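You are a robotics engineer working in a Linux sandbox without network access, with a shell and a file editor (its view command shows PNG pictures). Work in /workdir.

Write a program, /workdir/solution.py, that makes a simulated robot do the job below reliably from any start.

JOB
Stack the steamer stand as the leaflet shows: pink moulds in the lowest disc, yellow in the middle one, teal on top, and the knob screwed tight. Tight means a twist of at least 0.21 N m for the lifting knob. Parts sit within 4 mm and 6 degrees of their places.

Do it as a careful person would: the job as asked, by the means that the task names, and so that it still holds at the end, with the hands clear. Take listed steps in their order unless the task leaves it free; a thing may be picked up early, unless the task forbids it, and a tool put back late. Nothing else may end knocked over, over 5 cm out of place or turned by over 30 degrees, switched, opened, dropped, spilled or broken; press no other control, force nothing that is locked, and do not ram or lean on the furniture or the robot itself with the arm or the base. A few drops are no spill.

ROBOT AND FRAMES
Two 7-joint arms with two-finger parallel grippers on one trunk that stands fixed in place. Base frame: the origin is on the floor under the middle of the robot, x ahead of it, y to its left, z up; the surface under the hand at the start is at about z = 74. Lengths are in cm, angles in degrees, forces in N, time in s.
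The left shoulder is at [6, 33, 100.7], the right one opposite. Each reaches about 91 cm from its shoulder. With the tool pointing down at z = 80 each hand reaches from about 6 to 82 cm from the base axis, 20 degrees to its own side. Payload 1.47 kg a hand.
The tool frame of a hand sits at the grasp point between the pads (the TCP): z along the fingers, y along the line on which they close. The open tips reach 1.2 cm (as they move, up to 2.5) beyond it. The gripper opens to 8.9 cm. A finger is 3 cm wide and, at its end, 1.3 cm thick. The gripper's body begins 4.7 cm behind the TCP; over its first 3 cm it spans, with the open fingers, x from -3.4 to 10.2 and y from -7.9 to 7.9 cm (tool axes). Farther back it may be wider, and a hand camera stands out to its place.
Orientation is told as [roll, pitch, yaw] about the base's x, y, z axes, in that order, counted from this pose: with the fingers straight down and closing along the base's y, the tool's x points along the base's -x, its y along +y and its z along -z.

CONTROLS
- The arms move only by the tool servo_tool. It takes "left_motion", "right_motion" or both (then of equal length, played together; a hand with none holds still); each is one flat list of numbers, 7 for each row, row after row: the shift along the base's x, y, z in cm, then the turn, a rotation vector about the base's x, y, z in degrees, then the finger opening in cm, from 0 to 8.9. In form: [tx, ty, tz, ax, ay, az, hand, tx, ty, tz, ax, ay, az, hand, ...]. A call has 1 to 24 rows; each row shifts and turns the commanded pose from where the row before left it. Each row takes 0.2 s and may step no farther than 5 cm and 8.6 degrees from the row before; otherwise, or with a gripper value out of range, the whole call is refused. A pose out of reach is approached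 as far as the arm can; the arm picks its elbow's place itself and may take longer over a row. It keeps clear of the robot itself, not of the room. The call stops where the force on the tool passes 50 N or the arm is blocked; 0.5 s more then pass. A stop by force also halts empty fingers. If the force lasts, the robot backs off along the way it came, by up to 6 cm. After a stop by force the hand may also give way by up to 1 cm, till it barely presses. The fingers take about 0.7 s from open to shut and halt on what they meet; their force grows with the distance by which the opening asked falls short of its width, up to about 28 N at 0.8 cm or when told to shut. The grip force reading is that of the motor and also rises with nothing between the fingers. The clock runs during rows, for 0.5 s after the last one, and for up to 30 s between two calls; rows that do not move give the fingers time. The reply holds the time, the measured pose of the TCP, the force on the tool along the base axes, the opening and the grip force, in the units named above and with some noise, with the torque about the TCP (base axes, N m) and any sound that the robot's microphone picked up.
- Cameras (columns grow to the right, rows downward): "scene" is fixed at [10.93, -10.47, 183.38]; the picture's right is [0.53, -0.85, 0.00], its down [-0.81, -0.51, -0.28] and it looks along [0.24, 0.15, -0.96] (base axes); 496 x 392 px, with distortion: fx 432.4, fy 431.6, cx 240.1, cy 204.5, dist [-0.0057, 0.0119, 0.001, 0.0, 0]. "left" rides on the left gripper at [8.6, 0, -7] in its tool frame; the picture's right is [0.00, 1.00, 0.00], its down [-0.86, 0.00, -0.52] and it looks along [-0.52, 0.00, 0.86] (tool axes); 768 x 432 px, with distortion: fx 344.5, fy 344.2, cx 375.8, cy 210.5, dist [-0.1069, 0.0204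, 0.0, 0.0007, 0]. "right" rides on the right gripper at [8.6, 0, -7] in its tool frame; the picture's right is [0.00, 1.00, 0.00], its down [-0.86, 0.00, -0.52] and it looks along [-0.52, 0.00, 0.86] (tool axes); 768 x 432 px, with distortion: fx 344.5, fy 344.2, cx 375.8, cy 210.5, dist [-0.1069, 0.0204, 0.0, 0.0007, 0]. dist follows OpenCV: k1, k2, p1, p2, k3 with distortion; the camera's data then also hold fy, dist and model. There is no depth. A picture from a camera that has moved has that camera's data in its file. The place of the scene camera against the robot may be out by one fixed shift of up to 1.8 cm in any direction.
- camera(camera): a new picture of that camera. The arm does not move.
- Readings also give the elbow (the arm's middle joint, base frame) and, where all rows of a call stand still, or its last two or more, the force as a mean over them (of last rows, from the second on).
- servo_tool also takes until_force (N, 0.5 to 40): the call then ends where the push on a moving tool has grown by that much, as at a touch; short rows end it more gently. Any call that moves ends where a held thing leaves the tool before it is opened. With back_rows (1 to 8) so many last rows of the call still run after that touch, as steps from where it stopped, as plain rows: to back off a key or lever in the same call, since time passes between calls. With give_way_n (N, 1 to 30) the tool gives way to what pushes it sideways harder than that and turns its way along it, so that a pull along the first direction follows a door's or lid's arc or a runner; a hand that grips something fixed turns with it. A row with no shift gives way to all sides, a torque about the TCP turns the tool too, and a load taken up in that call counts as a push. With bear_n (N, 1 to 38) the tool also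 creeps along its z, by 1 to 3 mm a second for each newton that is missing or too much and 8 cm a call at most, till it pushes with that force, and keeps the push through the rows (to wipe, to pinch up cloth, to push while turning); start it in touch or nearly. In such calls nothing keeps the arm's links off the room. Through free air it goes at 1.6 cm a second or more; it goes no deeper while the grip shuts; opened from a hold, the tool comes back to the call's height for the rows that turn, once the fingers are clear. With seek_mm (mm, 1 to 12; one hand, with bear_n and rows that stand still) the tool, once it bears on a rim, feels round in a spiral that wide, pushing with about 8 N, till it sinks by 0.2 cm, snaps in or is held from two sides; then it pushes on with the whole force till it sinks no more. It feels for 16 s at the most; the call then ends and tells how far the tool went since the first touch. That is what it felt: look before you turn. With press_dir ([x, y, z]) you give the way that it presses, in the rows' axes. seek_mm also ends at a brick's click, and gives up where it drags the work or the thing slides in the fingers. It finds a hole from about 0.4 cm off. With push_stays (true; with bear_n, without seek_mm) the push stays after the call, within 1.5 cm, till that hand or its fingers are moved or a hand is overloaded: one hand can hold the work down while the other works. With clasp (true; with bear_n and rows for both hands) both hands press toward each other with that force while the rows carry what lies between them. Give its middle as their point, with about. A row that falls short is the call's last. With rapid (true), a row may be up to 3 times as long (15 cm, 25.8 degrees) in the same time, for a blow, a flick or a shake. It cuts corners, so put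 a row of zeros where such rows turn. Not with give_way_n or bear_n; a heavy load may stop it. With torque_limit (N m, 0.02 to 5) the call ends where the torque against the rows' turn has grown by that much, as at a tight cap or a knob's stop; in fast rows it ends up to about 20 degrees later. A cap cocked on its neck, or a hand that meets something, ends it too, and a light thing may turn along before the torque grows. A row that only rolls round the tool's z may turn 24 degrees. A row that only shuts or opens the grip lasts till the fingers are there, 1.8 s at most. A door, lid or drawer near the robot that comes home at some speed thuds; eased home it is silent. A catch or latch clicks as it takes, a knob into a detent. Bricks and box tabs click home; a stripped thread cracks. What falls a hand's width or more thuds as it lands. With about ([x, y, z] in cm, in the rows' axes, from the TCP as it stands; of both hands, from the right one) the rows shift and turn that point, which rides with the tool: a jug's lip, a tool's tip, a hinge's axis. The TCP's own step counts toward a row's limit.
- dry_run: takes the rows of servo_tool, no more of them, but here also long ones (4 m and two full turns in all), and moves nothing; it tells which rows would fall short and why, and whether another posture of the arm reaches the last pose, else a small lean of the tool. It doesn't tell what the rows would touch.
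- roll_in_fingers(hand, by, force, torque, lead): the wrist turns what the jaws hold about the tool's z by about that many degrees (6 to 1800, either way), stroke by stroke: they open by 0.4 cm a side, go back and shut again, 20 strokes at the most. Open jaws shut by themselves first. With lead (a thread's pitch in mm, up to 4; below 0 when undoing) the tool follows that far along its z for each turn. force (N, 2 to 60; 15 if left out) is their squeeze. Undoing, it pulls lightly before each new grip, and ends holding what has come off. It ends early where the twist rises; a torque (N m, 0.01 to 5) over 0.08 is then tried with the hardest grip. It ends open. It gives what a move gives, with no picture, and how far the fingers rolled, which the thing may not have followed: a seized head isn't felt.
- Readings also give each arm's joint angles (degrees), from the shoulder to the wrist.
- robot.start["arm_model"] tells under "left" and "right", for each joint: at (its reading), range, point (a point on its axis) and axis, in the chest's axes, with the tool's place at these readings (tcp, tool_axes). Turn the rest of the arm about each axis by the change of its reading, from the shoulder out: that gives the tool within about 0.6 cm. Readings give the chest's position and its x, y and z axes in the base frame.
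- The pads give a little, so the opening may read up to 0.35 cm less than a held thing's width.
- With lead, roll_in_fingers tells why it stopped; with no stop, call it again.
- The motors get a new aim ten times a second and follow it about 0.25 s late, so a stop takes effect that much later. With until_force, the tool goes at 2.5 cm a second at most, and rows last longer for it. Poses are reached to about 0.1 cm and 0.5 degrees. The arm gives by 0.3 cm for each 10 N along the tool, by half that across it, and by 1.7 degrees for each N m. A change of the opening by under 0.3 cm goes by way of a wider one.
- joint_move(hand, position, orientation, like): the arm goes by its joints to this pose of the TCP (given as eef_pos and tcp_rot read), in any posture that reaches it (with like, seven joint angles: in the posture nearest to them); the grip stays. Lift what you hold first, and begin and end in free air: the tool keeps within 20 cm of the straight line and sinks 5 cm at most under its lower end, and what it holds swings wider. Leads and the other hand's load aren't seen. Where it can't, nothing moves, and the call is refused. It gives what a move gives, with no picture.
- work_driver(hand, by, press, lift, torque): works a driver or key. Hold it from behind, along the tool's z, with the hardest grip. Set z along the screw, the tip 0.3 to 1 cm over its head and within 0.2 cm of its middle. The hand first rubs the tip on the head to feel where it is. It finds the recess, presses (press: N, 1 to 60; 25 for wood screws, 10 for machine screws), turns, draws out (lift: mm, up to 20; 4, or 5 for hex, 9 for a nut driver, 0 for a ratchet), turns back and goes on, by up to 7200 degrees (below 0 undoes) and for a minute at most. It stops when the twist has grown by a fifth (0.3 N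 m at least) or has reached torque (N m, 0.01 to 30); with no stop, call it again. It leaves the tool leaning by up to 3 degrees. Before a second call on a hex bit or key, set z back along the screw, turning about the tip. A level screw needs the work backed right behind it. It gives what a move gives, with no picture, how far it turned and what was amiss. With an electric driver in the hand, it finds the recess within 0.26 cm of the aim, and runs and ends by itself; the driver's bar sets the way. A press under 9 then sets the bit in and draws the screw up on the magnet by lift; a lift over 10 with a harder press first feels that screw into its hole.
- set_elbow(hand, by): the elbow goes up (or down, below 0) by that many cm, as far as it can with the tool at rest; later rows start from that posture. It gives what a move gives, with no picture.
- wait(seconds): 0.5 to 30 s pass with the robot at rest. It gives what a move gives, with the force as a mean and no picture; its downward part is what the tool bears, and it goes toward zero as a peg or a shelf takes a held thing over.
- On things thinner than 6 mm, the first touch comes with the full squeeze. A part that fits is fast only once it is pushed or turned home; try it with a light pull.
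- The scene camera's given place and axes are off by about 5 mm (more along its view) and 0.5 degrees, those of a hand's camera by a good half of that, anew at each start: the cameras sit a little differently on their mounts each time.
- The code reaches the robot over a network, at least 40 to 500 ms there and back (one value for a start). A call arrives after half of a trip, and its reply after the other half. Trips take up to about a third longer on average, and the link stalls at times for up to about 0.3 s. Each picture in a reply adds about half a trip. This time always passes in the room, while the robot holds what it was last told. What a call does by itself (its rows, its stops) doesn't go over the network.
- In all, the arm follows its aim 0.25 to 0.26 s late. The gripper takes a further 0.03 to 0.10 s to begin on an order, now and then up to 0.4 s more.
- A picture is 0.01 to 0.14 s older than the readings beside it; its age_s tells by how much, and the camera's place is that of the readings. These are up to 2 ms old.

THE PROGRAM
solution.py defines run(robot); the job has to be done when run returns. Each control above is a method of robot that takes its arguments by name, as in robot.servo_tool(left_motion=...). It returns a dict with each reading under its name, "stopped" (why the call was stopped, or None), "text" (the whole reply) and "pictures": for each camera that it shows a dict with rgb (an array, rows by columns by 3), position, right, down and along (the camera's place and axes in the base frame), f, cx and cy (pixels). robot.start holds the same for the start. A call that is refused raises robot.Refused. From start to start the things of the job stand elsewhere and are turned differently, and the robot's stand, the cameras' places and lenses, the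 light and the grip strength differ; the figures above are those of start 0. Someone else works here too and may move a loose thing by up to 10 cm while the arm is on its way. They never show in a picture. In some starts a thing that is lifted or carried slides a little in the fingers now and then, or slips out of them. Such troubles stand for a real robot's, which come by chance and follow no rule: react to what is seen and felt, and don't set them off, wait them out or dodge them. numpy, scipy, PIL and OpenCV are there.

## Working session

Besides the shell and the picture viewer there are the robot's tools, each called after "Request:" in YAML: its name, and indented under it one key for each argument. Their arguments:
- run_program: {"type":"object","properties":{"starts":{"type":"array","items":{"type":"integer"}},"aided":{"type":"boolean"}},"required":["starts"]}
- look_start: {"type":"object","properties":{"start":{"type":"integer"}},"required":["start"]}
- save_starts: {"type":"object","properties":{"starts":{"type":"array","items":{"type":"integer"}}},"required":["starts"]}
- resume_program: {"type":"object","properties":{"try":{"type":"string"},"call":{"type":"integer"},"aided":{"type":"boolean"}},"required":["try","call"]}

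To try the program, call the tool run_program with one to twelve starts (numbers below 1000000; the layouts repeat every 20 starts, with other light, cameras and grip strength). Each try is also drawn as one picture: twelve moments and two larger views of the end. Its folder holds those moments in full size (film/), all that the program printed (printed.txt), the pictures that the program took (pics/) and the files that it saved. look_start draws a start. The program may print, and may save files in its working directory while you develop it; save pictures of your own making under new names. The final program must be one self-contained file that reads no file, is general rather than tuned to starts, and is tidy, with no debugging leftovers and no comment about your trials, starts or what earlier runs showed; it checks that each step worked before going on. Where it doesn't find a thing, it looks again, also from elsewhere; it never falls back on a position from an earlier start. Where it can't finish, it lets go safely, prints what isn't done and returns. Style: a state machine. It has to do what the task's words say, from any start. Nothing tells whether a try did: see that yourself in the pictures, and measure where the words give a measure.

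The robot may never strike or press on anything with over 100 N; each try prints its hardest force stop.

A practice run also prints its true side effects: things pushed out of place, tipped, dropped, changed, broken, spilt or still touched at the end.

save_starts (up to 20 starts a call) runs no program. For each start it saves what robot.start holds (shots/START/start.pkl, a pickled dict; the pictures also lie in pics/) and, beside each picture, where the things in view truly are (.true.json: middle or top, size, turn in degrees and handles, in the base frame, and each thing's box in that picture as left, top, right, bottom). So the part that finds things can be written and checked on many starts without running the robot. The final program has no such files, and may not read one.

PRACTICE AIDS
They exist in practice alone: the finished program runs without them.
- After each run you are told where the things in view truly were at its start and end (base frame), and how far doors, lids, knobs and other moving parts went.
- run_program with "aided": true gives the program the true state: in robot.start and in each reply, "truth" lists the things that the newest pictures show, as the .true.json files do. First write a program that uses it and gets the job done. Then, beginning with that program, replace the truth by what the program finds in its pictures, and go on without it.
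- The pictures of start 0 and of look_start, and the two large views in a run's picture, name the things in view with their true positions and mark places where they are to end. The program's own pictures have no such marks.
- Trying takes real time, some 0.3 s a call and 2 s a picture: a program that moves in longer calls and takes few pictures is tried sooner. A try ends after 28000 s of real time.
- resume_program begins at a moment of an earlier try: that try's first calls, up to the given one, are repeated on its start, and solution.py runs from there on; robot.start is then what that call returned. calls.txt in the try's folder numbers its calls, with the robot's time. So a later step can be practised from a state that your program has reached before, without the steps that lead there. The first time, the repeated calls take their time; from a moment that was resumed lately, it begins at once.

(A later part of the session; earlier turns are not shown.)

```bash
cd /workdir/dev; cat motion.py plan.py
```

```text
# ---------------------------------------------------------------- the arms
#
# An aim is x, y, z, roll, pitch, yaw of a tool. Its yaw runs on beyond a full turn, so that it
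# also tells which way round the wrist has to go.

TOOL_DOWN = np.diag([-1.0, 1.0, -1.0])
RAISE = np.array([0.0, 0.0, 1.0, 0.0, 0.0, 0.0])
ROW_SHIFT, ROW_TURN, MOVING_ROWS = 4.5, 8.3, 23
WRIST_BACK, WRIST_ASIDE = 24.7, 7.6
MAX_STRETCH, MAX_WINDING, MAX_SHOULDER = 64.3, 165.0, 135.0
UPRIGHT_WRIST = (46.0, 24.0)
PALM = 4.7
TRAVEL_Z = ROD_TOP + 6.0


def tool_pose(aim):
    return pose_at(aim[:3], Rotation.from_euler("xyz", aim[3:], degrees=True).as_matrix() @ TOOL_DOWN)


def aim_of(pose):
    return np.r_[pose[:3, 3], Rotation.from_matrix(pose[:3, :3] @ TOOL_DOWN).as_euler("xyz", degrees=True)]


def holding_aim(grip, place, yaw):
    """The aim with this yaw that stands a part, whose pose in the tool is grip, upright on the place."""
    x, y, z = TOOL_DOWN @ grip[:3, 2]
    aim = np.r_[0.0, 0.0, 0.0, math.degrees(math.atan2(y, z)), -math.degrees(math.asin(x)), yaw]
    aim[:3] = place - carry(tool_pose(aim), grip[:3, 3])
    return aim


def body_boxes(opening):
    """The gripper's body, its camera and the wrist as (low corner, high corner) in the tool frame."""
    half, knuckle = max(opening / 2 + 3.45, 5.3), tip_reach(opening) - 4.1
    return [((-3.4, -half, -7.7), (3.4, half, -PALM)), ((-5.2, -5.2, -30.0), (5.2, 5.2, -7.7)),
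            ((3.4, -6.0, -7.7), (10.2, 6.0, -PALM)), ((3.4, -6.0, -13.0), (12.5, 6.0, -7.7)),
            ((-1.8, half - 2.0, -PALM), (1.8, half, knuckle)), ((-1.8, -half, -PALM), (1.8, 2.0 - half, knuckle))]


def clearance(aim, opening, obstacles, held=None):
    """The gap between the hand with what it holds and the nearest obstacle point or the table."""
    tool = tool_pose(aim)
    body = np.array(body_boxes(opening))
    middles, halves = body.mean(1), (body[:, 1] - body[:, 0]) / 2
    gap = (carry(tool, middles)[:, 2] - halves @ np.abs(tool[2, :3])).min() - TABLE_Z - TRAY_RIM
    points = carry(np.linalg.inv(tool), obstacles[np.abs(obstacles - aim[:3]).max(1) < 28])
    boxes = np.vstack([body, finger_boxes(opening)])
    beyond = np.abs(points[:, None] - boxes.mean(1)) - (boxes[:, 1] - boxes[:, 0]) / 2
    gaps = np.linalg.norm(np.maximum(beyond, 0), axis=2) + np.minimum(beyond.max(2), 0)
    gap = gaps.min(initial=gap)
    if held:
        x, y, z = carry(np.linalg.inv(held.pose), points).T
        gap = np.maximum(np.hypot(x, y) - held.radius, np.maximum(-z, z - KINDS[held.kind].height)).min(initial=gap)
    return float(gap)


def eased(start, end, row_shift):
    """The aims after each row of a straight move that starts and ends gently."""
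    change = end - start
    turned = np.linalg.norm(change[3:5]) + abs(change[5])
    need = max(np.linalg.norm(change[:3]) / row_shift, turned / ROW_TURN)
    for count in itertools.count(1):
        rows = np.arange(count) + 0.5
        speeds = np.minimum(np.minimum(rows, count - rows) / 2.5, 1.0)
        if speeds.sum() >= need:
            break
    if count > MOVING_ROWS:
        return eased(start, start + change / 2, row_shift) + eased(start + change / 2, end, row_shift)
    return [[start + change * share for share in np.cumsum(speeds) / speeds.sum()]]


class Arm:
    """One arm with its gripper and camera. Every move tells whether it ran to its end."""

    def __init__(self, robot, name, side):
        self.robot, self.name, self.side = robot, name, side
        self.reply = robot.start
        self.shoulder = np.add(robot.start["chest position"], robot.start["arm_model"][name]["point"][1])
        self.opening, self.held, self.mount = WIDE_OPEN, None, np.zeros(6)
        self.take_aim_from_readings()
        self.tool_in_camera = np.linalg.inv(told_pose(robot.start["pictures"][name])) @ tool_pose(self.aim)

    def read(self, what):
        return np.asarray(self.reply[f"{self.name}_{what}"], float)

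    def winding(self, aim):
        """About the angle of the last joint at this aim."""
        return self.side * (aim[5] - bearing(aim[:3] - self.shoulder)) - 180.0

    def wound(self, aim, near=0.0):
        """The same pose with the whole turns that bring the last joint nearest to the given angle."""
        return np.r_[aim[:5], aim[5] + 360 * self.side * round((near - self.winding(aim)) / 360)]

    def aim_at(self, position, winding, pitch=0.0):
        return np.r_[position, 0.0, pitch, bearing(np.subtract(position, self.shoulder)) + self.side * (winding + 180.0)]

    def stretch(self, aim):
        """How far the wrist would be from the shoulder."""
        along = tool_pose(aim)[:3, 2]
        back = self.shoulder - aim[:3] + WRIST_BACK * along
        return math.hypot(back @ along, np.linalg.norm(np.cross(back, along)) - WRIST_ASIDE)

    def strain(self, aim):
        """A cost for coming near the arm's limits; infinite beyond them."""
        winding, stretch = abs(self.winding(aim)), self.stretch(aim)
        if winding > MAX_WINDING or stretch > MAX_STRETCH:
            return math.inf
        return max(winding - 100, 0) / 40 + max(winding - 135, 0) / 10 + max(stretch - 60, 0)

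    def measured(self):
        return self.wound(np.r_[self.read("eef_pos"), self.read("tcp_rot")], self.read("joint angles")[6])

    def take_aim_from_readings(self):
        self.aim = self.measured()

    def holds(self):
        return float(self.read("opening")) > self.opening + 0.2 and float(self.read("gripper_force")) > 2.5

    def play(self, aims, **options):
        rows, before = [], self.aim
        for aim in aims:
            turned = Rotation.from_matrix(tool_pose(aim)[:3, :3] @ tool_pose(before)[:3, :3].T)
            rows += [*(aim - before)[:3], *turned.as_rotvec(degrees=True), self.opening]
            before = aim
        self.reply = self.robot.servo_tool(**{f"{self.name}_motion": [float(v) for v in rows]}, **options)
        if self.reply["stopped"] or "approached as far as" in self.reply["text"]:
            self.take_aim_from_readings()
            return False
        self.aim = before
        return True

    def move(self, *waypoints, row_shift=ROW_SHIFT):
        calls, start = [[]], self.aim
        for end in waypoints:
            for leg in eased(start, end, row_shift) if np.abs(end - start).max() > 0.01 else []:
                if len(calls[-1]) + len(leg) > MOVING_ROWS:
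                    calls.append([])
                calls[-1] += leg
            start = end
        return all(self.play(aims + aims[-1:]) for aims in calls if aims)

    def feel(self, change, force, row_shift):
        """Move by the change, but stop at a touch."""
        count = min(max(math.ceil(np.linalg.norm(change[:3]) / row_shift), 1), MOVING_ROWS)
        aims = [self.aim + change * (row + 1) / count for row in range(count)]
        return self.play(aims + aims[-1:], until_force=force)

    def glide(self, goal, leg, force, row_shift, way=RAISE):
        """Come in to the goal from that way, but stop at a touch. Each leg takes up some of the hand's drift."""
        distance = (self.measured() - goal) @ way
        for left in np.linspace(distance, 0.0, max(math.ceil(distance / leg), 1) + 1)[1:]:
            error = goal + left * way - self.measured()
            if not self.feel(0.4 * error + 0.6 * (error @ way) * way, force, row_shift):
                return False
        return True

    def bear(self, force, seek_mm=0):
        """Creep down till the hand pushes with this force; with seek_mm, feel round for a hole as well."""
        options = {"seek_mm": seek_mm} if seek_mm else {}
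        self.play([self.aim] * 6, bear_n=force, press_dir=[0, 0, -1], **options)
        self.take_aim_from_readings()

    def set_fingers(self, opening):
        self.opening = opening
        self.play([self.aim])

    def roll(self, angle, torque, lead):
        """Screw what is between the fingers in; tells why that stopped early, if it did."""
        self.reply = self.robot.roll_in_fingers(hand=self.name, by=angle, force=15, torque=torque, lead=lead)
        self.take_aim_from_readings()
        return self.reply["stopped"]

    def raise_elbow(self, slack=18.0):
        """Bring an elbow that has swung aside by more than the slack back up."""
        aside = np.cross(UP, heading(bearing(self.aim[:3] - self.shoulder))) @ (self.read("elbow") - self.shoulder)
        if abs(aside) > slack:
            self.reply = self.robot.set_elbow(hand=self.name, by=20)
            self.take_aim_from_readings()

    def cramped(self):
        """Whether the shoulder has wound itself up to near its end."""
        return abs(self.read("joint angles")[0]) > MAX_SHOULDER

    def unwind(self, goal, obstacles):
        """Turn the shoulder toward the goal, at the place where the upper arm is upright and the hand stays put."""
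        way = bearing(goal[:3] - self.shoulder)
        wrist = self.shoulder + UPRIGHT_WRIST[0] * heading(way) + UPRIGHT_WRIST[1] * UP
        aim = np.r_[wrist + WRIST_BACK * tool_pose(goal)[:3, 2], goal[3:]]
        self.travel(aim, obstacles)
        if apart(self.aim, aim) < 6 and self.aim[2] > aim[2] - 3:
            self.raise_elbow(0.0)
            like = [-self.side * way, 0.0, 0.0, 120.0, 0.0, 60.0, self.winding(aim)]
            self.reply = self.robot.joint_move(hand=self.name, position=aim[:3].tolist(), orientation=wrap(aim[3:]).tolist(), like=like)
            self.take_aim_from_readings()

    def routes(self, goal):
        """Ways to the goal, the plainest first: across at a safe height, if need be nearer to the shoulder."""
        if apart(self.aim, goal) < 4 and abs(goal[5] - self.aim[5]) < 20:
            yield [goal]
        for level, pulls in itertools.product((TRAVEL_Z, TRAVEL_Z + 5), itertools.product((0, 18), repeat=2)):
            ends = []
            for aim, pull in zip((self.aim, goal), pulls):
                back = aim - pull * np.r_[heading(bearing(aim[:3] - self.shoulder)), 0, 0, 0]
                ends.append([back + RAISE * min(3, max(level - aim[2], 0))] * (pull > 0) + [back + RAISE * max(level - aim[2], 0)])
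            yield ends[0] + ends[1][::-1] + [goal]

    def travel(self, goal, obstacles):
        """Go to the goal by the first route that is clear and within reach, or else by the clearest."""
        def room(aim):
            return min(clearance(aim, self.opening, obstacles, self.held), 5 * (MAX_STRETCH + 0.5 - self.stretch(aim)))

        wanted, best = min(2.5, room(self.aim) - 0.2, room(goal) - 0.2), (-math.inf, None)
        for route in self.routes(goal):
            least = min(room(aim) for start, end in zip([self.aim] + route, route)
                        for leg in eased(start, end, 3.0) for aim in leg)
            best = max(best, (least, route), key=lambda entry: entry[0])
            if least >= wanted:
                break
        if best[0] < min(wanted, 0.3) or not self.move(*best[1]):
            return False
        self.raise_elbow()
        return True

    def look(self):
        picture = self.robot.camera(camera=self.name)["pictures"][self.name]
        return View(picture, told_pose(picture) @ self.tool_in_camera, float(self.read("opening")), self.mount)
# ---------------------------------------------------------------- the stack

ANY_YAW = tuple(range(0, 360, 15))
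Target = namedtuple("Target", "place yaws hole on_stack")


class Stack:
    """The stand and what is on it so far. Tier 0 is the stand's own plate."""

    def __init__(self, pose):
        self.centre, self.turns = pose[:2, 3], [bearing(pose[:3, 0])]
        self.filled, self.sleeves = [set()], 0

    @property
    def top(self):
        return len(self.turns) - 1

    def pose(self, tier):
        return pose_at((*self.centre, PLATE_Z + tier * TIER_H), turn(self.turns[tier] * UP))

    def shape(self, tier):
        return plate_shape(self.filled[tier], self.sleeves > tier, ROD_H - tier * TIER_H)

    def blockers(self, lowest=0):
        return [(self.pose(tier), self.shape(tier).solids) for tier in range(lowest, self.top + 1)]

    def points(self, rod=True):
        """Points on the stack, for keeping the hand clear."""
        parts = [Part("disc", self.pose(tier)) for tier in range(self.top + 1)]
        parts += [Part("pink", self.pose(self.top) @ pose_at(hole_place(hole))) for hole in self.filled[-1]]
        heights = np.arange(ROD_TOP, PLATE_Z, -1.0) if rod else []
        return np.vstack([part.points() for part in parts] + [ring(ROD_R, z, 6) + (*self.centre, 0) for z in heights])

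    def needs(self):
        """The kind of part that the leaflet asks for next."""
        if len(self.filled[-1]) < 4:
            return COLOURS[self.top]
        if self.top == len(COLOURS) - 1:
            return "knob"
        return "disc" if self.sleeves > self.top else "sleeve"

    def proper_turn(self, tier):
        """Each disc is turned an eighth against the plate below it."""
        return self.turns[0] + 45.0 * tier

    def misturn(self, tier):
        return wrap(self.turns[tier] - self.proper_turn(tier), 90)

    def target(self, hole=None):
        """Where the next part's foot belongs, and the yaws of the tool that suit it."""
        plate = self.pose(self.top)
        if hole is None:
            return Target(carry(plate, UP * (TIER_H if self.sleeves > self.top else HUB_H)), ANY_YAW, None, True)
        outward = self.turns[-1] + 90 * hole
        return Target(carry(plate, hole_place(hole)), (outward, outward + 180), hole, True)

    def targets(self):
        return [self.target(hole) for hole in range(4) if hole not in self.filled[-1]] or [self.target()]

    def add(self, part, hole):
        if part.kind == "disc":
            self.turns.append(bearing(part.pose[:3, 0]))
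            self.filled.append(set())
        elif part.kind == "sleeve":
            self.sleeves += 1
        elif hole is not None:
            self.filled[-1].add(hole)

    def locate(self, view, blockers=()):
        """Measure the top tier anew; if it has been moved, the tiers below have gone with it."""
        shape, pose = self.shape(self.top), self.pose(self.top)
        fit = fit_near(view, shape, pose, SEATED, blockers, 0.8, SMALL_TURNS)
        if fit.quality < 0.6:
            others = [fit_near(view, shape, guess, SEATED, blockers, 0.6, SMALL_TURNS)
                      for guess in likely_plates(view, shape, pose[2, 3], 6, 360) if apart(guess[:3, 3], self.centre) < 15]
            fit = max([fit] + [other for other in others if other.quality > 0.55 and other.share > 0.35], key=quality_of)
        if fit.quality < 0.5 or fit.share < 0.2:
            return False
        turned = wrap(bearing(fit.pose[:3, 0]) - self.turns[-1])
        for tier in range(self.top + 1) if apart(fit.pose[:2, 3], self.centre) > 1 else [self.top]:
            self.turns[tier] += turned
        self.centre = fit.pose[:2, 3]
        return True


# ---------------------------------------------------------------- choosing grasps

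# The width between the pads and the opening that squeezes it; then, above the part's foot,
# the middle of the pads' contact, the finger tips, and the lowest that a tip's corner may come.
Hold = namedtuple("Hold", "width squeeze middle tips lowest leans")
LEANS = (0, -10, 10, -20, 20, 30, 40, 50)
HOLDS = {"sleeve": Hold(3.3, 2.5, 2.3, 1.6, 1.0, LEANS), "knob": Hold(3.1, 2.3, 2.3, 1.5, 1.0, LEANS),
         "disc": Hold(3.3, 2.5, 1.05, 0.55, 0.5, LEANS[:5]),
         **{colour: Hold(5.3, 4.55, 2.55, 1.9, 1.5, LEANS[:6]) for colour in COLOURS}}
PLAY = 1.5
HOVER = 6.5
Choice = namedtuple("Choice", "cost aim")
NO_CHOICE = Choice(math.inf, None)


def nominal_grip(kind, lean):
    """The pose in the tool frame of a part that is gripped with the tool leaning by so much."""
    hold, slope = HOLDS[kind], math.radians(lean)
    beyond = min(hold.middle - hold.tips, (hold.middle - hold.lowest - 1.5 * abs(math.sin(slope))) / math.cos(slope))
    tool = tool_pose([0, 0, hold.middle, 0, lean, 0])
    return np.linalg.inv(tool @ pose_at((0, 0, beyond - tip_reach(hold.width))))


def backed(aim, distance):
    return aim - distance * np.r_[tool_pose(aim)[:3, 2], 0, 0, 0]


def raised_to(aim, z):
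    return aim + RAISE * max(z - aim[2], 0)


def best_of(arm, kind, aims, way_in, obstacles, near_yaw):
    """The aim, each with its way in, that keeps best within reach and clear of the obstacles."""
    best = NO_CHOICE
    for aim in map(arm.wound, aims):
        cost = max(arm.strain(aim), arm.strain(way_in(aim))) + 0.006 * abs(aim[5] - near_yaw)
        if cost < best.cost:
            gap = min(clearance(at, HOLDS[kind].width + PLAY, obstacles) for at in (aim, way_in(aim)))
            cost += 3 * max(1.5 - gap, 0) ** 2 + 0.3 * max(3 - gap, 0) if gap > 0.1 else math.inf
        if cost < best.cost:
            best = Choice(cost, aim)
    return best


def best_pick(arm, part, lean, obstacles, near_yaw):
    tool = np.linalg.inv(nominal_grip(part.kind, lean))
    aims = [aim_of(part.pose @ spun(yaw - bearing(part.pose[:3, 0])) @ tool) for yaw in ANY_YAW]
    return best_of(arm, part.kind, aims, lambda aim: backed(aim, HOVER), obstacles, near_yaw)


def above_rod(aim, centre):
    """The aim, raised if need be so that the palm stays off the top of the rod."""
    tool = tool_pose(aim)
    depth = carry(np.linalg.inv(tool), (*centre, ROD_TOP))[2]
    return aim + RAISE * max(-PALM + 0.45 - depth, 0) / -tool[2, 2]


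def best_place(arm, held, target, obstacles, near_yaw):
    aims = [holding_aim(held.pose, target.place, yaw) for yaw in target.yaws]
    if target.on_stack and target.hole is None:
        aims = [above_rod(aim, target.place[:2]) for aim in aims]
    return best_of(arm, held.kind, aims, lambda aim: raised_to(aim, TRAVEL_Z), obstacles, near_yaw)
```

```bash
cd /workdir/dev; head -c 29000 task.py
```

```text
# ---------------------------------------------------------------- the job

KNOB_TORQUE, KNOB_PITCH_MM, KNOB_ENTRY = 0.3, 1.0, 0.2
PATIENCE = 90
Errand = namedtuple("Errand", "cost arm part lean target pick")
NO_ERRAND = Errand(math.inf, None, None, 0, None, None)


class State(Enum):
    SURVEY = auto()
    FIND_STAND = auto()
    CALIBRATE = auto()
    PLAN = auto()
    SEARCH = auto()
    APPROACH = auto()
    GRASP = auto()
    CARRY = auto()
    AIM = auto()
    SEAT = auto()
    THREAD = auto()
    FEEL_WAY = auto()
    SET_DOWN = auto()
    RELEASE = auto()
    CHECK = auto()
    TURN_DISC = auto()
    LOST = auto()
    SCREW = auto()
    GIVE_UP = auto()
    CLEAR = auto()
    END = auto()


class Job:
    """The state machine. Each state is the method of its name and returns the next state."""

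    def __init__(self, robot):
        self.robot = robot
        self.arms = [Arm(robot, "left", 1), Arm(robot, "right", -1)]
        self.uncalibrated = list(self.arms)
        self.survey_views, self.parts, self.vacated = [], [], []
        self.leaflet = self.stack = self.errand = self.target = self.goal = self.part = None
        self.searched, self.patience = 0, PATIENCE
        self.tight = False

    def run(self, state=State.SURVEY):
        while state is not State.END:
            self.patience -= 1
            if self.patience == 0:
                state = State.GIVE_UP
            try:
                state = getattr(self, state.name.lower())()
            except self.robot.Refused as refusal:
                print(f"{state.name}: the robot refused a call: {refusal}")
                state = {State.GIVE_UP: State.CLEAR, State.CLEAR: State.END}.get(state, State.GIVE_UP)

    # ------------------------------------------------------------ what is where

    def obstacles(self, without=None, rod=True):
        clouds = [part.points() for part in self.parts if part is not without]
        clouds += [leaflet_points(self.leaflet)] if self.leaflet is not None else []
        clouds += [self.stack.points(rod)] if self.stack else []
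        return np.vstack(clouds + [np.zeros((0, 3))])

    def note_parts(self, view, blockers=()):
        """Bring the list of loose parts up to date with a picture."""
        blockers = [*blockers, *self.stack.blockers()]

        def in_sight(part):
            near = np.linalg.norm(part.place - view.eye) < 36 and not leaflet_hides(self.leaflet, view.eye, part.place)
            return view.sees(part.points(), blockers).mean() if near else 0.0

        found = find_parts(view, self.leaflet, blockers, [part for part in self.parts if in_sight(part) > 0.3])
        self.parts = [part for part in self.parts if in_sight(part) < 0.9]
        for part in found:
            rivals = [old for old in self.parts if old.overlaps(part)]
            seated = part.on_table and apart(part.place, self.stack.centre) < PLATE_R
            if not seated and (part.kind == "disc" or all(old.kind != "disc" for old in rivals)):
                self.parts = [old for old in self.parts if old not in rivals] + [part]

    def go(self, arm, goal):
        """Send a hand somewhere, with the other one out of its way."""
        other = self.other(arm)
        if apart(other.aim, goal) < 42 or other.aim[1] * other.side < 20:
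            self.park(other)
        self.arm, obstacles = arm, self.obstacles()
        if arm.travel(goal, obstacles) and not arm.cramped():
            return True
        if arm.cramped():
            arm.unwind(goal, obstacles)
            return arm.travel(goal, obstacles)
        return False

    def other(self, arm):
        return self.arms[arm is self.arms[0]]

    def park(self, arm):
        place = np.r_[arm.shoulder[:2] + (28.0, 6.0 * arm.side), TRAVEL_Z + 3]
        return arm.travel(arm.aim_at(place, np.clip(arm.winding(arm.aim), -140, 140)), self.obstacles())

    def lookout(self, arm, point, winding):
        """An aim high over the point, or as near to that as the arm reaches."""
        away = np.subtract(point[:2], arm.shoulder[:2])
        place = arm.shoulder[:2] + away * min(1.0, 63.0 / np.linalg.norm(away))
        return arm.aim_at((*place, TRAVEL_Z + 1), winding)

    # ------------------------------------------------------------ getting to know the table

    def survey(self):
        for arm in self.arms:
            for ahead, aside, z, pitch in ((28.0, 3.0, 104.0, 0.0), (48.0, 5.0, 100.0, -10.0)):
                goal = arm.aim_at(np.r_[arm.shoulder[:2] + (ahead, aside * arm.side), z], -155.0, pitch)
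                if arm.move(goal):
                    arm.raise_elbow()
                self.survey_views.append((arm, arm.look()))
            arm.move(arm.aim_at(np.r_[arm.shoulder[:2] + (28.0, 6.0 * arm.side), 100.0], -140.0))
        self.leaflet = find_leaflet([view for _, view in self.survey_views])
        return State.FIND_STAND if self.leaflet is not None else State.GIVE_UP

    def find_stand(self):
        """Look for the stand with a free hand, from several places round where it is likely to be."""
        worker = self.arm
        arm = self.other(worker) if worker.held else worker
        middle = self.stack.centre if self.stack else carry(self.leaflet, (-24.0, 0.0, 0.0))[:2]
        for (x, y), winding in itertools.product(((0, 0), (-4, 12), (-4, -12), (-12, 0)), (-130, 0, 130)):
            if not self.go(arm, self.lookout(arm, middle + (x, y), winding) + 3 * RAISE):
                continue
            view = arm.look()
            if self.uncalibrated and (fit := find_bare_stand(view)):
                self.stack = Stack(fit.pose)
                return State.CALIBRATE
            if not self.uncalibrated and self.stack.locate(view):
                self.arm = worker
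                return State.CARRY if worker.held else State.PLAN
        self.arm = worker
        return State.GIVE_UP

    def calibrate(self):
        """Find how a camera sits on its hand, from pictures of the stand taken from four sides."""
        arm, sightings = self.uncalibrated[0], []
        for winding in (-135, -45, 45, 135):
            if self.go(arm, self.lookout(arm, self.stack.centre, winding)):
                view = arm.look()
                if fit := find_bare_stand(view):
                    sightings.append((view, fit))
                    self.stack = Stack(fit.pose)
        if len(sightings) < 3:
            return State.FIND_STAND
        mount, misfit = fit_mount(sightings, self.stack.shape(0))
        if misfit > 1.0:
            return State.CALIBRATE
        arm.mount = mount
        self.stack.locate(sightings[-1][0])
        self.survey_views += [(arm, view) for view, _ in sightings]
        self.uncalibrated.remove(arm)
        if self.uncalibrated:
            return State.CALIBRATE
        for arm, view in self.survey_views:
            view.remount(arm.mount)
        leaflet = find_leaflet([view for _, view in self.survey_views[:4]])
        self.leaflet = self.leaflet if leaflet is None else leaflet
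        for _, view in self.survey_views[::-1]:
            self.note_parts(view)
        return State.PLAN

    def search(self):
        """Look over the table from the next of many places."""
        spots = list(itertools.product((-140, 140, 0), ((30, 0), (55, 8), (42, -22), (40, 20), (62, 0)), self.arms))
        winding, (ahead, aside), arm = spots[self.searched % len(spots)]
        self.searched += 1
        if self.go(arm, self.lookout(arm, arm.shoulder[:2] + (ahead, aside * arm.side), winding) + 4 * RAISE):
            self.note_parts(arm.look())
        return State.PLAN

    # ------------------------------------------------------------ choosing what to do next

    def best_errand(self, part, target):
        """The cheapest way for either hand to take the part to the target."""
        best, around_pick = NO_ERRAND, self.obstacles(part)
        around_place = self.obstacles(part, rod=target.hole is not None or not target.on_stack)
        leans = (0,) if part.kind == "knob" and target.on_stack else HOLDS[part.kind].leans
        for lean, arm in itertools.product(leans, self.arms):
            cost = 0.05 * abs(lean) + 0.5 * (arm is not self.arm) + 0.2 * max(-arm.side * (part.place[1] - self.stack.centre[1]), 0)
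            if cost < best.cost and apart(part.place, arm.shoulder) < 72 + 0.45 * abs(lean):
                held = Part(part.kind, nominal_grip(part.kind, lean))
                place = best_place(arm, held, target, around_place, arm.aim_at(target.place, 0)[5])
                if cost + place.cost < best.cost:
                    pick = best_pick(arm, part, lean, around_pick, place.aim[5])
                    if cost + place.cost + pick.cost < best.cost:
                        best = Errand(cost + place.cost + pick.cost, arm, part, lean, target, pick.aim)
        return best

    def free_spots(self, kind, without=None):
        """Places that a part at least as large has left and that are still free."""
        radius = KINDS[kind].radius
        return [Target(old.place, ANY_YAW, None, False) for old in self.vacated
                if old.radius > radius - 0.2 and apart(old.place, self.stack.centre) > PLATE_R + radius + 1
                and all(apart(old.place, part.place) > part.radius + radius + 0.5 for part in self.parts if part is not without)]

    def direct_errand(self, parts):
        """Share the parts out among the targets, and begin so that the disc stays in balance."""
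        targets, filled = self.stack.targets(), self.stack.filled[-1]
        errands = [[self.best_errand(part, target) for target in targets] for part in parts]
        rows, columns = linear_sum_assignment([[min(errand.cost, 1e3) for errand in row] for row in errands])

        def urgency(errand):
            balances = errand.target is not None and errand.target.hole is not None and (errand.target.hole + 2) % 4 in filled
            return errand.cost - 100 * balances

        return min((errands[row][column] for row, column in zip(rows, columns)), key=urgency)

    def relay_errand(self, parts):
        """Take a part that no hand can bring to the stack to a free spot from which one can."""
        best = NO_ERRAND
        for part in parts:
            for spot in self.free_spots(part.kind, part):
                onward = min(self.best_errand(Part(part.kind, pose_at(spot.place)), target).cost for target in self.stack.targets())
                if onward < best.cost:
                    errand = self.best_errand(part, spot)
                    best = min(best, errand._replace(cost=errand.cost + onward), key=lambda errand: errand.cost)
        return best

    def plan(self):
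        parts = [part for part in self.parts if part.kind == self.stack.needs()]
        if not parts:
            return State.SEARCH
        parts = [part for part in parts if not part.on_table] or parts
        self.errand = self.direct_errand(parts)
        if self.errand.cost > 12:
            self.errand = min(self.errand, self.relay_errand(parts), key=lambda errand: errand.cost)
        return State.APPROACH if self.errand.cost < math.inf else State.SEARCH

    # ------------------------------------------------------------ picking up

    def approach(self):
        """Hover over the part and see exactly where it is now."""
        arm, part = self.errand.arm, self.errand.part
        arm.opening = HOLDS[part.kind].width + PLAY
        if not self.go(arm, backed(self.errand.pick, HOVER)):
            return State.PLAN
        before = list(self.parts)
        self.note_parts(arm.look())
        seen = [new for new in self.parts if new not in before and new.kind == part.kind and apart(new.place, part.place) < 2]
        if not seen:
            print(f"The {part.kind} part is not where it was seen; looking for it again.")
            self.parts = [other for other in self.parts if other is not part]
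            return State.PLAN
        self.part = seen[0]
        return State.GRASP

    def grasp(self):
        arm, part, lean = self.arm, self.part, self.errand.lean
        aim = best_pick(arm, part, lean, self.obstacles(part), arm.aim[5]).aim
        if aim is None or abs(aim[5] - arm.aim[5]) > 50:
            return State.PLAN
        reached = arm.move(backed(aim, HOVER)) and arm.glide(aim, 2.2, 5.0, 0.5, backed(aim, 1.0) - aim)
        if reached:
            arm.set_fingers(HOLDS[part.kind].squeeze)
        if not (reached and arm.holds() and abs(arm.read("opening") - HOLDS[part.kind].width) < 0.6):
            print(f"No good grip on the {part.kind} part; trying again.")
            arm.set_fingers(HOLDS[part.kind].width + PLAY)
            arm.move(backed(arm.aim, HOVER))
            return State.PLAN
        arm.held = Part(part.kind, np.linalg.inv(tool_pose(arm.measured())) @ part.pose)
        self.parts.remove(part)
        if part.on_table and tilt_of(part.pose) < 1:
            self.vacated.append(part)
        self.target = self.errand.target
        arm.move(arm.aim + 3.5 * RAISE, row_shift=1.5)
        return State.CARRY

    # ------------------------------------------------------------ carrying and putting down

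    def held_blockers(self, view):
        held = self.arm.held
        return [Part(held.kind, view.tool @ held.pose).blocker] if held else []

    def see_held(self, view):
        fit = fit_held(view, self.arm.held)
        if fit.quality > 0.45:
            self.arm.held.pose = np.linalg.inv(view.tool) @ fit.pose

    def goal_for(self, target):
        """The best aim for putting the held part on the target."""
        arm, held = self.arm, self.arm.held
        if held.kind == "disc" and target.on_stack:
            turned = bearing((tool_pose(holding_aim(held.pose, target.place, 0)) @ held.pose)[:3, 0])
            target = target._replace(yaws=[self.stack.proper_turn(self.stack.top + 1) - turned + 90 * k for k in range(4)])
        obstacles = self.obstacles(rod=target.hole is not None or not target.on_stack)
        choice = best_place(arm, held, target, obstacles, arm.aim[5])
        if held.kind == "knob" and target.on_stack and (np.abs(held.pose[:2, 3]).max() > 0.4 or held.pose[2, 2] > -0.997):
            return NO_CHOICE
        return choice

    def choose_goal(self):
        """Keep to the target if the held part can be put there; else take another hole or a free spot."""
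        planned = self.stack.target(self.target.hole) if self.target.on_stack else self.target
        spots = self.free_spots(self.arm.held.kind)
        if not planned.on_stack:
            groups = [spot for spot in spots if apart(spot.place, planned.place) < 0.1], spots
        else:
            groups = [planned], self.stack.targets(), spots
        for targets in groups:
            options = [(self.goal_for(target), target) for target in targets]
            choice, target = min(options, key=lambda option: option[0].cost, default=(NO_CHOICE, None))
            if choice.cost < math.inf:
                self.target, self.goal = target, choice.aim
                return True
        return False

    def carry(self):
        arm = self.arm
        if not arm.holds():
            return State.LOST
        if not self.choose_goal():
            return State.GIVE_UP
        above = raised_to(self.goal, TRAVEL_Z)
        if arm.held.kind == "disc":
            beside = [above + np.r_[17.0 * heading(above[5] + side), 0, 0, 0] for side in (-90, 90)]
            above = min(beside, key=lambda aim: arm.stretch(aim) + 3 * max(abs(arm.winding(aim)) - 150, 0)
                        + 10 * max(3 - clearance(aim, arm.opening, self.obstacles(), arm.held), 0))
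        return State.AIM if self.go(arm, above) and arm.holds() else State.CARRY

    def aim(self):
        """See the part in the fingers and its place in one picture."""
        arm, before = self.arm, self.goal
        view = arm.look()
        self.see_held(view)
        if not self.target.on_stack:
            self.note_parts(view, self.held_blockers(view))
        elif not self.stack.locate(view, self.held_blockers(view)):
            return State.FIND_STAND
        if not self.choose_goal() or apart(self.goal, before) > 2.5 or abs(self.goal[5] - before[5]) > 20:
            return State.CARRY
        return State.SET_DOWN if not self.target.on_stack else State.THREAD if self.target.hole is None else State.SEAT

    def with_foot_at(self, z):
        """The goal, raised so that the held part's foot is at this height."""
        return raised_to(self.goal, self.goal[2] + z - carry(tool_pose(self.goal), self.arm.held.place)[2])

    def close_in(self, z):
        """Bring the held part's foot to this height over its place, look again and correct the goal."""
        arm, before = self.arm, self.goal
        if not (arm.move(raised_to(self.goal, arm.aim[2])) and arm.move(self.with_foot_at(z), row_shift=3.0)):
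            return False
        self.see_held(view := arm.look())
        if arm.held.kind != "disc" and self.target.on_stack and not self.stack.locate(view, self.held_blockers(view)):
            return False
        if not self.choose_goal() or apart(self.goal, before) > 1.5 or np.abs(self.goal - before)[3:].max() > 10:
            return False
        return arm.move(np.r_[self.goal[:2], arm.aim[2], self.goal[3:]])

    def back_off(self, why):
        print(f"The {self.arm.held.kind} part {why}; lifting it and trying again.")
        self.arm.move(raised_to(self.arm.aim, TRAVEL_Z), row_shift=2.0)
        return State.CARRY

    def height_left(self):
        return self.arm.measured()[2] - self.goal[2]

    def swing(self, angle):
        """Turn the hand about the rod, and with it the top disc."""
        arm, centre = self.arm, np.r_[self.stack.centre, 0.0]
        arm.move(np.r_[centre + turn(angle * UP) @ (arm.aim[:3] - centre), arm.aim[3:5], arm.aim[5] + angle])
        self.stack.turns[-1] += angle

    def seat(self):
        """Lower a mould into its hole."""
        if not self.close_in(self.target.place[2] + 3.2):
            return self.back_off("is not over its hole")
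        self.arm.glide(self.goal + 0.08 * RAISE, 0.9, 4.0, 0.3)
        if self.height_left() > 0.45 or not self.arm.holds():
            return self.back_off("did not go into its hole")
        if abs(self.stack.misturn(self.stack.top)) > 1.5:
            self.swing(-np.clip(self.stack.misturn(self.stack.top), -8, 8))
        return State.RELEASE

    def foot_on_rod(self):
        """How low a part's foot is once nothing but its seat can stop it."""
        return ROD_TOP - (KNOB_ENTRY if self.arm.held.kind == "knob" else THREAD_H + 0.6)

    def thread(self):
        """Lower a sleeve, a disc or the knob onto the end of the rod."""
        if not self.close_in(ROD_TOP + 1.9):
            return self.back_off("is not over the rod")
        self.arm.glide(self.with_foot_at(ROD_TOP - THREAD_H - 0.8), 0.6, 4.0, 0.15)
        if self.arm.held.kind == "knob":
            self.arm.bear(4.0)
        return State.FEEL_WAY

    def feel_way(self):
        """Where the part bears on the rod's end or on the step under the thread, feel for the way on."""
        arm = self.arm
        for seek_mm in (0, 3, 0, 3, 0, 5, 0):
            if not arm.holds():
                return State.LOST
            self.see_held(view := arm.look())
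            if carry(view.tool, arm.held.place)[2] < self.foot_on_rod():
                break
            arm.bear(5.0, seek_mm)
        else:
            return self.back_off("did not go onto the rod")
        if arm.held.kind != "knob" and self.height_left() > 0.2:
            arm.glide(np.r_[arm.aim[:2], self.goal[2] + 0.08, arm.aim[3:]], 2.2, 10.0, 0.4)
        return State.RELEASE

    def set_down(self):
        """Stand the part on a free spot, to be picked up anew."""
        if not self.close_in(self.target.place[2] + 1.5):
            return self.back_off("is not over a free spot")
        self.arm.glide(self.goal - 0.4 * RAISE, 1.0, 2.5, 0.15)
        return State.RELEASE

    def release(self):
        arm = self.arm
        self.part = Part(arm.held.kind, tool_pose(arm.measured()) @ arm.held.pose)
        arm.held = None
        arm.set_fingers(HOLDS[self.part.kind].width + PLAY)
        arm.move(arm.aim + 2 * RAISE, row_shift=1.0)
        if self.target.on_stack:
            arm.move(raised_to(arm.aim, max(arm.aim[2] + 4.5, ROD_TOP + 3.5)))
            return State.CHECK
        self.parts.append(self.part)
        return State.PLAN

    def see_placed(self, view):
        """The part that was just let go, as the picture shows it at its place or askew near it."""
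        part, stack = self.part, self.stack
        pose = pose_at((*part.place[:2], self.target.place[2]), turn(bearing(part.pose[:3, 0]) * UP))
        shape = plate_shape(rod=ROD_TOP - pose[2, 3]) if part.kind == "disc" else part.shape
        blockers, yaws = ([], SMALL_TURNS) if part.kind == "disc" else (stack.blockers(stack.top), (0,))
        fits = [fit_near(view, shape, pose, LOOSE, blockers, 0.4, yaws, (0.0, 0.35, 0.7))]
        if fits[0].quality < 0.6 and self.target.hole is None:
            fits += [fit_near(view, shape, pose_at(z * UP) @ pose, LOOSE, blockers, 0.4, yaws, (-0.3, 0.0, 0.3))
                     for z in np.arange(1.0, ROD_TOP - pose[2, 3], 0.9)]
        elif fits[0].quality < 0.6:
            fits += [fit_near(view, shape, nudged(pose, np.r_[UP, lean * heading(way)]), LOOSE, blockers, 1.6, yaws, (-0.5, 0.0, 0.5))
                     for lean in (8, 20, 32) for way in range(0, 360, 45)]
        fit = max(fits, key=quality_of)
        return Part(part.kind, fit.pose, fit.quality) if fit.quality > 0.5 else None

    def check(self):
        """See that the part sits in its place; if it doesn't seem to, look from other sides as well."""
        arm, kind, askew = self.arm, self.part.kind, []
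        for winding in (None, -100, 100):
            if winding is not None and not self.go(arm, self.lookout(arm, self.target.place, winding)):
                continue
            part = self.see_placed(view := arm.look())
            if part is None:
                continue
            above = part.place[2] - self.target.place[2]
            if abs(above) > (1.2 if kind == "knob" else 0.5) or tilt_of(part.pose) > 6:
                askew.append(part)
                continue
            self.part = part
            if kind == "knob":
                return State.CLEAR if self.tight and above < 0.4 else State.SCREW
            self.stack.add(part, self.target.hole)
            print(f"Placed: {kind}.")
            self.searched, self.patience = 0, PATIENCE
            return State.TURN_DISC if self.stack.locate(view) else State.FIND_STAND
        print(f"The {kind} part does not sit in its place.")
        self.parts += sorted(askew, key=quality_of)[-1:]
        return State.PLAN

    def turn_disc(self):
        """If the top disc is out of line, turn it by the part that was just put on."""
        arm, stack, hold = self.arm, self.stack, HOLDS[self.part.kind]
        limit = 2.5 if len(stack.filled[-1]) == 4 else 5.0
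        if self.part.kind == "sleeve" or abs(stack.misturn(stack.top)) < limit:
            return State.PLAN
        above, place = arm.aim, stack.target(self.target.hole).place
        if self.target.hole is None:
            place = stack.pose(stack.top)[:3, 3]
        yaw = arm.aim[5] if self.target.hole is None else arm.aim[5] + wrap(bearing(place[:2] - stack.centre) - arm.aim[5], 180)
        aim = holding_aim(nominal_grip(self.part.kind, self.errand.lean), place, yaw) + 0.1 * RAISE
        if arm.move(raised_to(aim, above[2]), aim + 4 * RAISE) and arm.glide(aim, 1.4, 4.0, 0.35):
            arm.set_fingers(hold.squeeze)
            self.swing(-np.clip(stack.misturn(stack.top), -10, 10))
            arm.set_fingers(hold.width + PLAY)
        arm.move(raised_to(arm.aim, above[2]), row_shift=2.0)
        return State.TURN_DISC if stack.locate(arm.look()) else State.FIND_STAND

    def lost(self):
        """The part has left the fingers: see where it has landed."""
        arm = self.arm
        print(f"The {arm.held.kind} part has slipped out; looking for it.")
        if self.target.on_stack and apart(carry(tool_pose(arm.aim), arm.held.place), self.target.place) < 1.5:
            return State.RELEASE
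        arm.held = None
        arm.move(raised_to(arm.aim, TRAVEL_Z))
        arm.set_fingers(WIDE_OPEN)
        self.note_parts(arm.look())
        return State.PLAN

    # ------------------------------------------------------------ finishing

    def screw(self):
        """Centre the hand on the knob and roll the knob in the fingers till it is tight."""
        arm, above = self.arm, self.arm.aim
        aim = holding_aim(nominal_grip("knob", 0), self.part.place, arm.aim_at(self.part.place, 0)[5])
        self.tight = False
        if arm.move(raised_to(aim, above[2])) and arm.glide(aim, 1.4, 4.0, 0.35):
            for _ in range(4):
                why = arm.roll(1800, KNOB_TORQUE, KNOB_PITCH_MM)
                if why:
                    self.tight = "rose to the torque" in why
                    break
        arm.set_fingers(HOLDS["knob"].width + PLAY)
        arm.move(raised_to(arm.aim, above[2]), row_shift=1.5)
        return State.CHECK

    def give_up(self):
        print(f"Not done: stopped at the {self.stack.needs() if self.stack else 'stand'}.")
        return State.CLEAR

    def clear(self):
        for arm in self.arms:
            self.park(arm)
        return State.END


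def run(robot):
    Job(robot).run()
```

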